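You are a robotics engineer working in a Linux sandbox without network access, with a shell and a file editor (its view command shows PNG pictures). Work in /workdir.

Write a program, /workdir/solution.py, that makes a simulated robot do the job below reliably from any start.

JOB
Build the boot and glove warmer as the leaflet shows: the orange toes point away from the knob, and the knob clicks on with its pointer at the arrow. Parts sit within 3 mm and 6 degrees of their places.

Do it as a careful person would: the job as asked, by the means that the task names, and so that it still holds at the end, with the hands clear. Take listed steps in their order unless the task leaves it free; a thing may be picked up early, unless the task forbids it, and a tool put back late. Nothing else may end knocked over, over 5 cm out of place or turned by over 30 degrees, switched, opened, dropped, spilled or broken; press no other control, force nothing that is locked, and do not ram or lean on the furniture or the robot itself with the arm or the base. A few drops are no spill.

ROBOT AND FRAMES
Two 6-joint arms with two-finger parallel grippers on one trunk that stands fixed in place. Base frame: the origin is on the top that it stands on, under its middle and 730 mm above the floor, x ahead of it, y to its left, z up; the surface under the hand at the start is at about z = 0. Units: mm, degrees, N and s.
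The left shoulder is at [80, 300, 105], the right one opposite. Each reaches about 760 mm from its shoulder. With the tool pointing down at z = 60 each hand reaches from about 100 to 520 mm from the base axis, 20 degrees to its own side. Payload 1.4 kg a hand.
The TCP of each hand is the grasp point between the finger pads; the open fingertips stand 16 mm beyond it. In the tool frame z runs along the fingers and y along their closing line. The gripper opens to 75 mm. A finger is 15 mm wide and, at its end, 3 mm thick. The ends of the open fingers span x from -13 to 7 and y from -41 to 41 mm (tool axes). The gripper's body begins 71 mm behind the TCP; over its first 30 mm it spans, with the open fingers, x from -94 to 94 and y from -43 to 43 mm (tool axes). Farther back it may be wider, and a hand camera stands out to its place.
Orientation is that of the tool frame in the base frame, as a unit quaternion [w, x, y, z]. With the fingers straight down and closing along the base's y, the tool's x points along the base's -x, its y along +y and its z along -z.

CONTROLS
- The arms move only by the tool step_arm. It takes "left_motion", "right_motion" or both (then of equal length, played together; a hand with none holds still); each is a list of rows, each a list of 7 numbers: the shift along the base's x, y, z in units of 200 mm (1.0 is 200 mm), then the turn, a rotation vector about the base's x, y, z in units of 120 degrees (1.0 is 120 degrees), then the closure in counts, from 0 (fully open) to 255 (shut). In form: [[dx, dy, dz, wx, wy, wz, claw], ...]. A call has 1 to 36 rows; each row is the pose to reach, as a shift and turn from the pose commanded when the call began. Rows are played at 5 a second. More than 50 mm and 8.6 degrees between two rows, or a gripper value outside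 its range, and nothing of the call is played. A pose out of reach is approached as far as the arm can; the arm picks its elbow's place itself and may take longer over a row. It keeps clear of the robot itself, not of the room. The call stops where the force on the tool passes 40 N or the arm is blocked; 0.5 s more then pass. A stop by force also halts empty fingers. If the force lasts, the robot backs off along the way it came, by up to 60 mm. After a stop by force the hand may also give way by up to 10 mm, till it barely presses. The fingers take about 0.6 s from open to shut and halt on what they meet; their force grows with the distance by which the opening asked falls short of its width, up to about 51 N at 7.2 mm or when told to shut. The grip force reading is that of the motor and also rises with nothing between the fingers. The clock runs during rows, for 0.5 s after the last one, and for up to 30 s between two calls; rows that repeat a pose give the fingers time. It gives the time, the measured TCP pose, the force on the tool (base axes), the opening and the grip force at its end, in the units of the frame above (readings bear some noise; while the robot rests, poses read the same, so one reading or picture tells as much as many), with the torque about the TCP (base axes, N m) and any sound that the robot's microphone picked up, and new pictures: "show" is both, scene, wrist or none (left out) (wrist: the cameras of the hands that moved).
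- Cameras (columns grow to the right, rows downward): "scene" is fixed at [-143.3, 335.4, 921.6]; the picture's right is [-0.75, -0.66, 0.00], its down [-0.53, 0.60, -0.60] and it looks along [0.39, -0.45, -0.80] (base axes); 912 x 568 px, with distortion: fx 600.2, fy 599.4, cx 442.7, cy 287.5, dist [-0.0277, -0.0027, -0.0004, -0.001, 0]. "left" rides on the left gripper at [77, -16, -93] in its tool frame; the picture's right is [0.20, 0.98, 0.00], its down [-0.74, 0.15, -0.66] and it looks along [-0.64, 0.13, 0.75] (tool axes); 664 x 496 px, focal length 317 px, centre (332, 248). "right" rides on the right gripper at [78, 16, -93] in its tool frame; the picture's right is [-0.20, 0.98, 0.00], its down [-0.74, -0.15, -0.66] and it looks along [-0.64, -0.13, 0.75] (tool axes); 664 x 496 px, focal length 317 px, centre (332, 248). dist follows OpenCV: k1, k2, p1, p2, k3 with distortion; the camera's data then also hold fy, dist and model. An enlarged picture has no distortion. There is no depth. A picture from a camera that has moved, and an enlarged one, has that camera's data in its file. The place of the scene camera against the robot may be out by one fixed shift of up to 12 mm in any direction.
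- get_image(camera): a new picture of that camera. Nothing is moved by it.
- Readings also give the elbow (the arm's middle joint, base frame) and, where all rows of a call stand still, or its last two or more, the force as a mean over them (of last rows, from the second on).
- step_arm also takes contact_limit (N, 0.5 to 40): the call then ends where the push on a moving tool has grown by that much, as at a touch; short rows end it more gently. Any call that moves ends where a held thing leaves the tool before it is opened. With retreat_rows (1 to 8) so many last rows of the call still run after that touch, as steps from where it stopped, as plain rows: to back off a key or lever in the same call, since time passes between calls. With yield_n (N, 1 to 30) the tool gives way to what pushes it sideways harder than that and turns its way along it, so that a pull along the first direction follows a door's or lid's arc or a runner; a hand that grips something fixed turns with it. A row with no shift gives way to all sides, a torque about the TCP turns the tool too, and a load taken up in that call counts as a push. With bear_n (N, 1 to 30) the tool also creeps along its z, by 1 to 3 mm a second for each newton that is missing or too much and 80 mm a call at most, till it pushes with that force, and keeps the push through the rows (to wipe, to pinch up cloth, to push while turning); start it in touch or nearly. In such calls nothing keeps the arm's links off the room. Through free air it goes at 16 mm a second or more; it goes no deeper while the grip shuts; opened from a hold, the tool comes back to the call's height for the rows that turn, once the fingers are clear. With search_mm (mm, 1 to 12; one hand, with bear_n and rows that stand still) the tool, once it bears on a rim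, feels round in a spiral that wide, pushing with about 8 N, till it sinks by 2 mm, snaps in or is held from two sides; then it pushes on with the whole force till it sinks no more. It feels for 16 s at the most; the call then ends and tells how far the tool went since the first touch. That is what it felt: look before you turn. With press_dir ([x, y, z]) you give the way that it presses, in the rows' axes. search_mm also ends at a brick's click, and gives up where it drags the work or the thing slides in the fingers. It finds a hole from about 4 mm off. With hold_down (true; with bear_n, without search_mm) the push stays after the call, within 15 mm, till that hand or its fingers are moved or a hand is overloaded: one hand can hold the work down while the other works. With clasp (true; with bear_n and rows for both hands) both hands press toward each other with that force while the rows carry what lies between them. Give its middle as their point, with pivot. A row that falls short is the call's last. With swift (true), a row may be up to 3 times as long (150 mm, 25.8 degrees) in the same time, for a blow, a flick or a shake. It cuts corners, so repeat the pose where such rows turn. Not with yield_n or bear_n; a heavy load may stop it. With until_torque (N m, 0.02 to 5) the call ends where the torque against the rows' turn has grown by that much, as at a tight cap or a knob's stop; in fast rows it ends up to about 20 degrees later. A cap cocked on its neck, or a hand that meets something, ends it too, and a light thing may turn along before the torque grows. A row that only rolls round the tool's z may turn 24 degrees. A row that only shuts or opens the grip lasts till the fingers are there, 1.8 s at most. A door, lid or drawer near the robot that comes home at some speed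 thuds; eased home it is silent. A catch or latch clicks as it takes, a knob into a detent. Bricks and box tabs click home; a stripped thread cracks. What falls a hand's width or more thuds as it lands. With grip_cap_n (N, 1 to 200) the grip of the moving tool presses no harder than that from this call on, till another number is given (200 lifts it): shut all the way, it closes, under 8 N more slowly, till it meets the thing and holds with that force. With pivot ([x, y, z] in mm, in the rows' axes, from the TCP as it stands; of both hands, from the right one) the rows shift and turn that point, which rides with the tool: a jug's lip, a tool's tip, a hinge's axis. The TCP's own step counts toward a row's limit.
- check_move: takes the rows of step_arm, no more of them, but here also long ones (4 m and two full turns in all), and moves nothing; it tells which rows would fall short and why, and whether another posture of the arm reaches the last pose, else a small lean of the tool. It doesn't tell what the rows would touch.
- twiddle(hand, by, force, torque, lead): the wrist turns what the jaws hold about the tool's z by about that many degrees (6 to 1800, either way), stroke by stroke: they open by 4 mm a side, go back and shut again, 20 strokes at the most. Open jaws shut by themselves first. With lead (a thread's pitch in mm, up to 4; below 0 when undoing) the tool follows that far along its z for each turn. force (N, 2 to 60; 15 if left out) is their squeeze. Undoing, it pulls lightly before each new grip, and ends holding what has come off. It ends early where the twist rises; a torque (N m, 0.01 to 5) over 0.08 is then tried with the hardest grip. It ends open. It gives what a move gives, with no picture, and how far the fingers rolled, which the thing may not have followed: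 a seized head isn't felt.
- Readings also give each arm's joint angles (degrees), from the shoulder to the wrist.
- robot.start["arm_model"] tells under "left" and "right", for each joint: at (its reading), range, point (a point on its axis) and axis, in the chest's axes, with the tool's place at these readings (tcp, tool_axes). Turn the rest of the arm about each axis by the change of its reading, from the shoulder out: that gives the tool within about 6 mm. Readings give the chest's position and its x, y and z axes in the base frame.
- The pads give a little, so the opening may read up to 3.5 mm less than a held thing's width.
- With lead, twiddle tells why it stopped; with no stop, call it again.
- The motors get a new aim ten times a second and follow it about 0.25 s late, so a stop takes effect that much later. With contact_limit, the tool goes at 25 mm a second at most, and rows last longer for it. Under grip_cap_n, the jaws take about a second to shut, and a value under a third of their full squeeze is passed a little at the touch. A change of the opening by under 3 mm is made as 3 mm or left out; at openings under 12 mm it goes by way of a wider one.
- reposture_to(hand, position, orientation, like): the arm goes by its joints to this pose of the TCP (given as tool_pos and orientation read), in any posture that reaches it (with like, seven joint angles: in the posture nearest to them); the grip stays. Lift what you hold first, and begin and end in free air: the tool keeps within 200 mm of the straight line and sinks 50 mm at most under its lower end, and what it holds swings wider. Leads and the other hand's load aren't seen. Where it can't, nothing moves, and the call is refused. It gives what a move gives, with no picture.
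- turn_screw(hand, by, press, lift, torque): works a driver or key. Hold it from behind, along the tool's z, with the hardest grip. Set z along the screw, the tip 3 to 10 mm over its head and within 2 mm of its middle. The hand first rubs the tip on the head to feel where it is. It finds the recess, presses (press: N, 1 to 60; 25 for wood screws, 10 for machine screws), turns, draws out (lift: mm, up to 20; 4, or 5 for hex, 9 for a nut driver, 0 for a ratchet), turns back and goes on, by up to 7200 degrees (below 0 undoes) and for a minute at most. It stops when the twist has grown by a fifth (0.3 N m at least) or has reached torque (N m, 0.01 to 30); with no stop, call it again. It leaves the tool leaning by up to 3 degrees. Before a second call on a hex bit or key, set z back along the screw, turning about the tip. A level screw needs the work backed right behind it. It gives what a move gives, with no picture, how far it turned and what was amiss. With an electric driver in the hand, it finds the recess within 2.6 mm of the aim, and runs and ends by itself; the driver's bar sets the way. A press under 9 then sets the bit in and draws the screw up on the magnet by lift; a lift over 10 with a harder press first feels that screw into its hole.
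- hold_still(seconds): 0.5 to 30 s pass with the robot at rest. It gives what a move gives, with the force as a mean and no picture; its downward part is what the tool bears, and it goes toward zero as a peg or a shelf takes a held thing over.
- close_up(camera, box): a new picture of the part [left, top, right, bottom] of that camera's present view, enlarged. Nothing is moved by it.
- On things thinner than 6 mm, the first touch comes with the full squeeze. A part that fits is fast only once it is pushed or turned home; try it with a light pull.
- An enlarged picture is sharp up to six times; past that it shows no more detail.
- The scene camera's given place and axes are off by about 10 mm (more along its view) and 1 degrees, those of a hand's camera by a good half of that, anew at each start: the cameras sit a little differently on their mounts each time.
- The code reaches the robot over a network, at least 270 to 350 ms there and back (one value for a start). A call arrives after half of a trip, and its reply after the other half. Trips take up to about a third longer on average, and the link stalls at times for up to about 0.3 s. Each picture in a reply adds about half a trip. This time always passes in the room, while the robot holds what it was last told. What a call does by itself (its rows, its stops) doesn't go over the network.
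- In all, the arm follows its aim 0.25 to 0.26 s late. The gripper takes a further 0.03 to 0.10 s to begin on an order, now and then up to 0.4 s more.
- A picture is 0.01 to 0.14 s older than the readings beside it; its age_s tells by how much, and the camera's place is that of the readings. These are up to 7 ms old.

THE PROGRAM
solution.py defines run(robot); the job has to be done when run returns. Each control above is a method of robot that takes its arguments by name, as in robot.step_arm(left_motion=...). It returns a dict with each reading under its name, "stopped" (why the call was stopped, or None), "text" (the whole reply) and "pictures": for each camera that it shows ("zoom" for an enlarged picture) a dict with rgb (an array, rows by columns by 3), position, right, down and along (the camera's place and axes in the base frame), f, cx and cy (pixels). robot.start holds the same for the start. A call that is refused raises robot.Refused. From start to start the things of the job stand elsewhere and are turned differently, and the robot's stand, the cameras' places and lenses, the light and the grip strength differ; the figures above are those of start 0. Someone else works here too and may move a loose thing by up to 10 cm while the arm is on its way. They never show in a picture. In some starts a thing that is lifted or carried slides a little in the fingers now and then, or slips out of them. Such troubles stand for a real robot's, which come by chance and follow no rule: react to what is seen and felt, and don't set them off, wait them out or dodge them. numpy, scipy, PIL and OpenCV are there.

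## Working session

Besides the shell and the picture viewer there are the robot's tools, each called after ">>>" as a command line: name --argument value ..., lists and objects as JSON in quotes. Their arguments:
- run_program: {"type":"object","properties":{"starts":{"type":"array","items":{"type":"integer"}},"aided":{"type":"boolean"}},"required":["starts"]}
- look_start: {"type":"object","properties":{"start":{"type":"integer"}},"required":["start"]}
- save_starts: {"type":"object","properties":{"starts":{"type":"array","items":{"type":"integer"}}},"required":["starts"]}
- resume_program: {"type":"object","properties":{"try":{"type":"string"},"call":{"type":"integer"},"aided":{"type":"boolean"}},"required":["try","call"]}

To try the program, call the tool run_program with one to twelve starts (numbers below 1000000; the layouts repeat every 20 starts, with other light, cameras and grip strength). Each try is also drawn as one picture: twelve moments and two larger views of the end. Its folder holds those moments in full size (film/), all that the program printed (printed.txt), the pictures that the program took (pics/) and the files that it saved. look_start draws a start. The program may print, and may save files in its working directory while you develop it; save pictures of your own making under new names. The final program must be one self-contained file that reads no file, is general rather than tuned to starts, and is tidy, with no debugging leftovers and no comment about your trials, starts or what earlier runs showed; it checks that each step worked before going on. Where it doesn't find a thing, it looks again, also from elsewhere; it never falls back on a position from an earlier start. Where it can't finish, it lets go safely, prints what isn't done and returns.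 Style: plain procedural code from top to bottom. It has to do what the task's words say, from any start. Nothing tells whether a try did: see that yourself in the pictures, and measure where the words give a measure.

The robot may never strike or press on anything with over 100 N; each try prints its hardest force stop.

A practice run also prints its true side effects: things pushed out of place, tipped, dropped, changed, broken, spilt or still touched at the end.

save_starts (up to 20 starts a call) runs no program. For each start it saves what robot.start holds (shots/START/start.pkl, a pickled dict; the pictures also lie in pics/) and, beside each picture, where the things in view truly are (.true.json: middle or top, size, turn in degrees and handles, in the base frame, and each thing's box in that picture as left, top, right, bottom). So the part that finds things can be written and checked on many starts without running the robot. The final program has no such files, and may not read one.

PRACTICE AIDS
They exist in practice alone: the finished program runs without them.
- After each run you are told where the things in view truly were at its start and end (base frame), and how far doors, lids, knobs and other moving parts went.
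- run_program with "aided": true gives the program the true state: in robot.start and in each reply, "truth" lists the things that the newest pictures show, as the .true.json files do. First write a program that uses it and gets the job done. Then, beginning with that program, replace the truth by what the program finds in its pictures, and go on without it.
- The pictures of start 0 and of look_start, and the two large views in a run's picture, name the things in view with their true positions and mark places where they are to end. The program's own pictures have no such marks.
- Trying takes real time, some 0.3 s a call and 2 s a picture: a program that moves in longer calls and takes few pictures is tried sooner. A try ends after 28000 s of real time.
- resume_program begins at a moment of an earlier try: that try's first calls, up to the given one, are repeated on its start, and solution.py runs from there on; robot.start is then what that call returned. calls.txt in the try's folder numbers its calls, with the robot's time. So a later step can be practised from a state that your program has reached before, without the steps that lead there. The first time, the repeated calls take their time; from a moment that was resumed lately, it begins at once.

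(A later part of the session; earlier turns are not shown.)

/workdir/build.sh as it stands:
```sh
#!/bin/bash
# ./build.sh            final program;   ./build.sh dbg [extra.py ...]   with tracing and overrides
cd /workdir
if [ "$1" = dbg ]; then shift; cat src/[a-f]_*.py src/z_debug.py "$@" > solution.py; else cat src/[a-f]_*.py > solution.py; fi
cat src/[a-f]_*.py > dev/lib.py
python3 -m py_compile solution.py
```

>>> run_program --starts '[710,713,717,718,727]'

```text
start 710: the program ran to its end; ended at 730 s after 399 calls; force stops 0; side effects: none; picture: runs/038_start710/film.png
truly, at the start (base frame, mm): short tube middle [400.0, 58.0, 44.0], turned 134.0 degrees; short tube middle [386.0, 409.0, 44.0], turned 121.0 degrees; short tube middle [199.0, -28.0, 44.0], turned 46.0 degrees; short tube middle [116.0, 90.0, 44.0], turned 145.0 degrees; long tube middle [131.0, 544.0, 59.0], turned -71.0 degrees; boot nozzle middle [325.0, 598.0, 28.0], turned -103.0 degrees; glove nozzle middle [259.0, 528.0, 32.0], turned 166.0 degrees; long tube middle [300.0, -190.0, 59.0], turned -103.0 degrees; boot nozzle middle [159.0, -207.0, 28.0], turned -105.0 degrees; glove nozzle middle [466.0, -38.0, 32.0], turned -172.0 degrees; air filter middle [224.0, 392.0, 36.0], turned -33.0 degrees; timer knob middle [355.0, -55.0, 9.0], turned 152.0 degrees; snow boot box middle [402.0, -400.0, 60.0], turned -87.0 degrees; warmer base middle [255.0, 200.0, 39.0], turned -90.0 degrees; filter rest middle [224.0, 392.0, 9.0], turned -33.0 degrees; leaflet middle [631.0, 258.0, 133.0], turned -81.0 degrees
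truly, at the end (base frame, mm): short tube middle [219.0, 103.0, 104.0], turned 104.0 degrees; short tube middle [297.0, 145.0, 104.0], turned 76.0 degrees; short tube middle [297.0, 255.0, 104.0], turned 107.0 degrees; short tube middle [219.0, 297.0, 104.0], turned -126.0 degrees; long tube middle [298.0, 145.0, 189.0], turned -175.0 degrees; boot nozzle middle [312.0, 256.0, 258.0], turned -91.0 degrees; glove nozzle middle [220.0, 298.0, 162.0], turned 107.0 degrees; long tube middle [297.0, 256.0, 189.0], turned -55.0 degrees; boot nozzle middle [313.0, 145.0, 258.0], turned -89.0 degrees; glove nozzle middle [220.0, 103.0, 162.0], turned -126.0 degrees; air filter middle [251.0, 200.0, 51.0], turned -89.0 degrees; timer knob middle [209.0, 200.0, 69.0], turned -91.0 degrees; filter rest middle [223.0, 392.0, 9.0], turned -34.0 degrees; work glove box middle [400.0, 795.0, 40.0], turned -92.0 degrees
The warmer is built.

start 713: the program ran to its end; ended at 746 s after 399 calls; force stops 0; side effects: none; picture: runs/038_start713/film.png
truly, at the start (base frame, mm): short tube middle [328.0, 334.0, 44.0], turned -33.0 degrees; short tube middle [93.0, 45.0, 44.0], turned 63.0 degrees; short tube middle [430.0, -175.0, 44.0], turned -43.0 degrees; short tube middle [277.0, -285.0, 44.0], turned 133.0 degrees; long tube middle [434.0, 141.0, 59.0], turned -21.0 degrees; boot nozzle middle [404.0, -42.0, 28.0], turned -137.0 degrees; glove nozzle middle [126.0, 131.0, 32.0], turned 1.0 degrees; long tube middle [180.0, -454.0, 59.0], turned -24.0 degrees; boot nozzle middle [311.0, -463.0, 28.0], turned 48.0 degrees; glove nozzle middle [380.0, -283.0, 32.0], turned -99.0 degrees; air filter middle [245.0, 82.0, 36.0], turned -17.0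 degrees; timer knob middle [229.0, -383.0, 9.0], turned -21.0 degrees; work glove box middle [400.0, 495.0, 40.0], turned -92.0 degrees; warmer base middle [255.0, -100.0, 39.0], turned -90.0 degrees; leaflet middle [588.0, -101.0, 133.0], turned -88.0 degrees; filter rest middle [245.0, 82.0, 9.0], turned -17.0 degrees
truly, at the end (base frame, mm): short tube middle [219.0, -198.0, 104.0], turned -169.0 degrees; short tube middle [219.0, -4.0, 104.0], turned 123.0 degrees; short tube middle [297.0, -46.0, 104.0], turned 164.0 degrees; short tube middle [297.0, -156.0, 104.0], turned -121.0 degrees; long tube middle [298.0, -45.0, 189.0], turned -46.0 degrees; boot nozzle middle [313.0, -156.0, 258.0], turned -90.0 degrees; glove nozzle middle [220.0, -4.0, 162.0], turned -29.0 degrees; long tube middle [298.0, -156.0, 189.0], turned 78.0 degrees; boot nozzle middle [313.0, -45.0, 258.0], turned -90.0 degrees; glove nozzle middle [220.0, -198.0, 162.0], turned -70.0 degrees; air filter middle [251.0, -102.0, 51.0], turned 90.0 degrees; timer knob middle [209.0, -101.0, 69.0], turned -86.0 degrees; snow boot box middle [400.0, -695.0, 60.0], turned -88.0 degrees; work glove box middle [400.0, 495.0, 40.0], turned -92.0 degrees
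The warmer is built.

start 717: the program ran to its end; ended at 747 s after 404 calls; force stops 0; side effects: none; picture: runs/038_start717/film.png
truly, at the start (base frame, mm): short tube middle [453.0, 258.0, 44.0], turned 21.0 degrees; short tube middle [148.0, 471.0, 44.0], turned 129.0 degrees; short tube middle [407.0, -57.0, 44.0], turned -45.0 degrees; short tube middle [188.0, -205.0, 44.0], turned -146.0 degrees; long tube middle [406.0, 84.0, 59.0], turned -121.0 degrees; boot nozzle middle [321.0, 318.0, 28.0], turned -43.0 degrees; glove nozzle middle [414.0, 376.0, 32.0], turned -95.0 degrees; long tube middle [193.0, -115.0, 59.0], turned 160.0 degrees; boot nozzle middle [86.0, 110.0, 28.0], turned 105.0 degrees; glove nozzle middle [358.0, -301.0, 32.0], turned -120.0 degrees; air filter middle [206.0, 294.0, 36.0], turned 14.0 degrees; timer knob middle [82.0, -57.0, 9.0], turned -174.0 degrees; snow boot box middle [400.0, -495.0, 60.0], turned -88.0 degrees; filter rest middle [206.0, 294.0, 9.0], turned 14.0 degrees; warmer base middle [255.0, 100.0, 39.0], turned -90.0 degrees; leaflet middle [594.0, -13.0, 133.0], turned -95.0 degrees
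truly, at the end (base frame, mm): short tube middle [219.0, 4.0, 104.0], turned -83.0 degrees; short tube middle [297.0, 155.0, 104.0], turned 24.0 degrees; short tube middle [297.0, 45.0, 104.0], turned -75.0 degrees; short tube middle [219.0, 196.0, 104.0], turned -102.0 degrees; long tube middle [298.0, 155.0, 189.0], turned -76.0 degrees; boot nozzle middle [313.0, 154.0, 258.0], turned -90.0 degrees; glove nozzle middle [220.0, 196.0, 162.0], turned 175.0 degrees; long tube middle [298.0, 45.0, 189.0], turned -175.0 degrees; boot nozzle middle [313.0, 46.0, 258.0], turned -90.0 degrees; glove nozzle middle [219.0, 4.0, 162.0], turned -61.0 degrees; air filter middle [251.0, 100.0, 51.0], turned -89.0 degrees; timer knob middle [209.0, 100.0, 69.0], turned -90.0 degrees; work glove box middle [400.0, 695.0, 40.0], turned -92.0 degrees; snow boot box middle [400.0, -495.0, 60.0], turned -88.0 degrees
The warmer is built.

start 718: the program ran to its end; ended at 719 s after 386 calls; force stops 0; side effects: none; picture: runs/038_start718/film.png
truly, at the start (base frame, mm): short tube middle [191.0, 149.0, 44.0], turned -44.0 degrees; short tube middle [414.0, 31.0, 44.0], turned 165.0 degrees; short tube middle [158.0, -561.0, 44.0], turned -65.0 degrees; short tube middle [113.0, -676.0, 44.0], turned -85.0 degrees; long tube middle [208.0, 6.0, 59.0], turned 164.0 degrees; boot nozzle middle [107.0, 92.0, 28.0], turned -23.0 degrees; long tube middle [12.0, -432.0, 59.0], turned 142.0 degrees; boot nozzle middle [336.0, -352.0, 28.0], turned -170.0 degrees; glove nozzle middle [165.0, -433.0, 32.0], turned 13.0 degrees; air filter middle [51.0, -109.0, 36.0], turned 4.0 degrees; timer knob middle [340.0, -538.0, 9.0], turned 84.0 degrees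; work glove box middle [350.0, 345.0, 40.0], turned -92.0 degrees; leaflet middle [506.0, -374.0, 133.0], turned -89.0 degrees; warmer base middle [205.0, -250.0, 39.0], turned -90.0 degrees; flower pot middle [630.0, 370.0, 60.0], turned -90.0 degrees; filter rest middle [51.0, -109.0, 9.0], turned 4.0 degrees
truly, at the end (base frame, mm): short tube middle [169.0, -347.0, 104.0], turned -163.0 degrees; short tube middle [247.0, -195.0, 104.0], turned 40.0 degrees; short tube middle [247.0, -305.0, 104.0], turned 19.0 degrees; long tube middle [248.0, -195.0, 189.0], turned 134.0 degrees; boot nozzle middle [264.0, -196.0, 258.0], turned -90.0 degrees; glove nozzle middle [170.0, -154.0, 162.0], turned -165.0 degrees; long tube middle [248.0, -304.0, 189.0], turned -69.0 degrees; boot nozzle middle [263.0, -304.0, 258.0], turned -90.0 degrees; glove nozzle middle [170.0, -346.0, 162.0], turned 118.0 degrees; timer knob middle [159.0, -250.0, 69.0], turned -90.0 degrees; snow boot box middle [350.0, -845.0, 60.0], turned -88.0 degrees
The warmer is built.

start 727: the program ran to its end; ended at 780 s after 422 calls; force stops 0; side effects: none; picture: runs/038_start727/film.png
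truly, at the start (base frame, mm): short tube middle [401.0, 366.0, 44.0], turned -60.0 degrees; short tube middle [54.0, 148.0, 44.0], turned -10.0 degrees; short tube middle [330.0, -141.0, 44.0], turned 152.0 degrees; short tube middle [208.0, -102.0, 44.0], turned 124.0 degrees; long tube middle [268.0, 629.0, 59.0], turned 82.0 degrees; boot nozzle middle [191.0, 511.0, 28.0], turned 97.0 degrees; glove nozzle middle [43.0, 473.0, 32.0], turned -108.0 degrees; long tube middle [219.0, 18.0, 59.0], turned 65.0 degrees; boot nozzle middle [194.0, -228.0, 28.0], turned 7.0 degrees; glove nozzle middle [296.0, -71.0, 32.0], turned -84.0 degrees; air filter middle [260.0, 369.0, 36.0], turned -1.0 degrees; timer knob middle [368.0, 25.0, 9.0], turned 128.0 degrees; filter rest middle [260.0, 369.0, 9.0], turned -1.0 degrees; snow boot box middle [337.0, -402.0, 60.0], turned -95.0 degrees; warmer base middle [205.0, 200.0, 39.0], turned -90.0 degrees; leaflet middle [513.0, 76.0, 133.0], turned -93.0 degrees
truly, at the end (base frame, mm): short tube middle [247.0, 255.0, 104.0], turned -120.0 degrees; short tube middle [168.0, 103.0, 104.0], turned 6.0 degrees; short tube middle [169.0, 297.0, 104.0], turned -103.0 degrees; short tube middle [247.0, 145.0, 104.0], turned 140.0 degrees; long tube middle [247.0, 144.0, 189.0], turned -23.0 degrees; boot nozzle middle [262.0, 255.0, 258.0], turned -90.0 degrees; glove nozzle middle [169.0, 297.0, 162.0], turned -108.0 degrees; long tube middle [247.0, 255.0, 189.0], turned 82.0 degrees; boot nozzle middle [262.0, 145.0, 258.0], turned -90.0 degrees; glove nozzle middle [168.0, 104.0, 162.0], turned -54.0 degrees; air filter middle [201.0, 200.0, 51.0], turned -90.0 degrees; timer knob middle [159.0, 200.0, 69.0], turned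 -89.0 degrees; work glove box middle [350.0, 795.0, 40.0], turned -92.0 degrees; filter rest middle [260.0, 369.0, 9.0], turned -1.0 degrees
The warmer is built.
```

```bash
cd /workdir; sed -i "s/'right'/'left'/g" tmp/aside.py && cat tmp/aside.py && cat tmp/solution_030.py tmp/aside.py > solution.py; python3 -m py_compile solution.py
```

```text
def run(robot):
    job = new_job(robot)
    seen = set()
    for q in SURVEY[[3, 2, 1, 0]]:
        follow(job, 'left', [q])
        for t in robot.get_image(camera='left').get('truth', []):
            text = str({k: v for k, v in t.items() if k in ('name', 'centre', 'yaw', 'tilt')}) if isinstance(t, dict) else str(t)[:80]
            if any(w in text for w in ('knob', 'air filter', 'short')):
                seen.add(text)
    print('\n'.join(sorted(seen))[:1500])
```

>>> resume_program --try "037_start706" --call 404 --aided true

```text
start 706: the program ran to its end; ended at 746 s after 9 calls; force stops 0; side effects: none; picture: runs/039_start706/film.png
truly, at the start (base frame, mm): short tube middle [164.0, 109.0, 44.0], turned 65.0 degrees; short tube middle [84.0, -146.0, 44.0], turned 125.0 degrees; short tube middle [295.0, -575.0, 44.0], turned 130.0 degrees; short tube middle [392.0, -262.0, 44.0], turned 161.0 degrees; long tube middle [407.0, -133.0, 59.0], turned 36.0 degrees; boot nozzle middle [313.0, 11.0, 28.0], turned 80.0 degrees; glove nozzle middle [418.0, 115.0, 32.0], turned -80.0 degrees; long tube middle [396.0, -331.0, 59.0], turned 160.0 degrees; boot nozzle middle [319.0, -439.0, 28.0], turned -10.0 degrees; glove nozzle middle [155.0, -414.0, 32.0], turned -156.0 degrees; timer knob middle [250.0, -415.0, 9.0], turned -114.0 degrees; work glove box middle [400.0, 395.0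, 40.0], turned -92.0 degrees; warmer base middle [255.0, -200.0, 39.0], turned -90.0 degrees; leaflet middle [629.0, -214.0, 133.0], turned -80.0 degrees; flower pot middle [680.0, 420.0, 60.0], turned -90.0 degrees
truly, at the end (base frame, mm): short tube middle [297.0, -255.0, 104.0], turned 5.0 degrees; short tube middle [297.0, -144.0, 104.0], turned 96.0 degrees; short tube middle [219.0, -103.0, 104.0], turned -154.0 degrees; short tube middle [220.0, -297.0, 104.0], turned 131.0 degrees; long tube middle [296.0, -255.0, 189.0], turned -38.0 degrees; boot nozzle middle [312.0, -255.0, 258.0], turned -90.0 degrees; glove nozzle middle [219.0, -104.0, 162.0], turned -125.0 degrees; long tube middle [297.0, -144.0, 189.0], turned 176.0 degrees; boot nozzle middle [312.0, -144.0, 258.0], turned -91.0 degrees; glove nozzle middle [219.0, -297.0, 162.0], turned -167.0 degrees; work glove box middle [400.0, 395.0, 40.0], turned -92.0 degrees; snow boot box middle [400.0, -795.0, 60.0], turned -88.0 degrees
{'name': 'air filter', 'centre': [251.0, -199.0, 51.0], 'yaw': 90.0, 'tilt': 1}
{'name': 'short tube', 'centre': [219.0, -103.0, 104.0], 'yaw': -154.0, 'tilt': 0}
{'name': 'short tube', 'centre': [220.0, -297.0, 104.0], 'yaw': 131.0, 'tilt': 0}
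{'name': 'short tube', 'centre': [297.0, -144.0, 104.0], 'yaw': 96.0, 'tilt': 0}
{'name': 'short tube', 'centre': [297.0, -255.0, 104.0], 'yaw': 5.0, 'tilt': 0}
{'name': 'timer knob', 'centre': [209.0, -200.0, 69.0], 'yaw': -90.0, 'tilt': 0}
```

>>> resume_program --try "038_start718" --call 386 --aided true

```text
start 718: the program ran to its end; ended at 737 s after 9 calls; force stops 0; side effects: none; picture: runs/040_start718/film.png
truly, at the start (base frame, mm): short tube middle [191.0, 149.0, 44.0], turned -44.0 degrees; short tube middle [414.0, 31.0, 44.0], turned 165.0 degrees; short tube middle [158.0, -561.0, 44.0], turned -65.0 degrees; short tube middle [113.0, -676.0, 44.0], turned -85.0 degrees; long tube middle [208.0, 6.0, 59.0], turned 164.0 degrees; boot nozzle middle [107.0, 92.0, 28.0], turned -23.0 degrees; long tube middle [12.0, -432.0, 59.0], turned 142.0 degrees; boot nozzle middle [336.0, -352.0, 28.0], turned -170.0 degrees; glove nozzle middle [165.0, -433.0, 32.0], turned 13.0 degrees; air filter middle [51.0, -109.0, 36.0], turned 4.0 degrees; timer knob middle [340.0, -538.0, 9.0], turned 84.0 degrees; work glove box middle [350.0, 345.0, 40.0], turned -92.0 degrees; leaflet middle [506.0, -374.0, 133.0], turned -89.0 degrees; warmer base middle [205.0, -250.0, 39.0], turned -90.0 degrees; flower pot middle [630.0, 370.0, 60.0], turned -90.0 degrees; filter rest middle [51.0, -109.0, 9.0], turned 4.0 degrees
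truly, at the end (base frame, mm): short tube middle [247.0, -195.0, 104.0], turned 40.0 degrees; short tube middle [247.0, -305.0, 104.0], turned 19.0 degrees; long tube middle [248.0, -195.0, 189.0], turned 134.0 degrees; boot nozzle middle [264.0, -196.0, 258.0], turned -90.0 degrees; glove nozzle middle [170.0, -154.0, 162.0], turned -165.0 degrees; long tube middle [248.0, -304.0, 189.0], turned -69.0 degrees; boot nozzle middle [263.0, -304.0, 258.0], turned -90.0 degrees; timer knob middle [159.0, -250.0, 69.0], turned -90.0 degrees; work glove box middle [350.0, 345.0, 40.0], turned -92.0 degrees; snow boot box middle [350.0, -845.0, 60.0], turned -88.0 degrees
{'name': 'air filter', 'centre': [201.0, -250.0, 51.0], 'yaw': 89.0, 'tilt': 1}
{'name': 'short tube', 'centre': [169.0, -153.0, 104.0], 'yaw': 120.0, 'tilt': 0}
{'name': 'short tube', 'centre': [169.0, -347.0, 104.0], 'yaw': -163.0, 'tilt': 0}
{'name': 'short tube', 'centre': [247.0, -195.0, 104.0], 'yaw': 40.0, 'tilt': 0}
{'name': 'short tube', 'centre': [247.0, -305.0, 104.0], 'yaw': 19.0, 'tilt': 0}
{'name': 'timer knob', 'centre': [159.0, -250.0, 69.0], 'yaw': -90.0, 'tilt': 0}
```

```bash
cd /workdir && ./build.sh && md5sum solution.py runs/038_start727/solution.py && tail -14 solution.py; cat runs/03[015678]_*/printed.txt | sort | uniq -c; grep -l -E "held up|reach" runs/03[015678]_*/printed.txt
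```

```text
90c7025219b9a87adcc0360a45113e8a  solution.py
90c7025219b9a87adcc0360a45113e8a  runs/038_start727/solution.py
            print(f'Clearing the hands: {trouble}')


def run(robot):
    job = new_job(robot)
    try:
        survey(job)
        for kind in PARTS:
            install(job, kind)
    except (Failure, Trouble, np.linalg.LinAlgError) as reason:
        print(f'Stopped: {reason}')
    clear_hands(job)
    unfitted = [f'{len(seats)} x {kind}' for kind, seats in job.seats.items() if seats]
    print('Not fitted: ' + ', '.join(unfitted) if unfitted else 'The warmer is built.')
     40 The warmer is built.
      1 boot nozzle: a pose is out of the left arm's reach
      1 filter: the right arm was held up on its way
      1 glove nozzle: a pose is out of the left arm's reach
      1 glove nozzle: the left arm was held up on its way
      2 long tube: the left arm was held up on its way
      1 short tube: the left arm was held up on its way
runs/030_start417/printed.txt
runs/031_start504/printed.txt
runs/035_start616/printed.txt
runs/036_start2029/printed.txt
runs/036_start83/printed.txt
```

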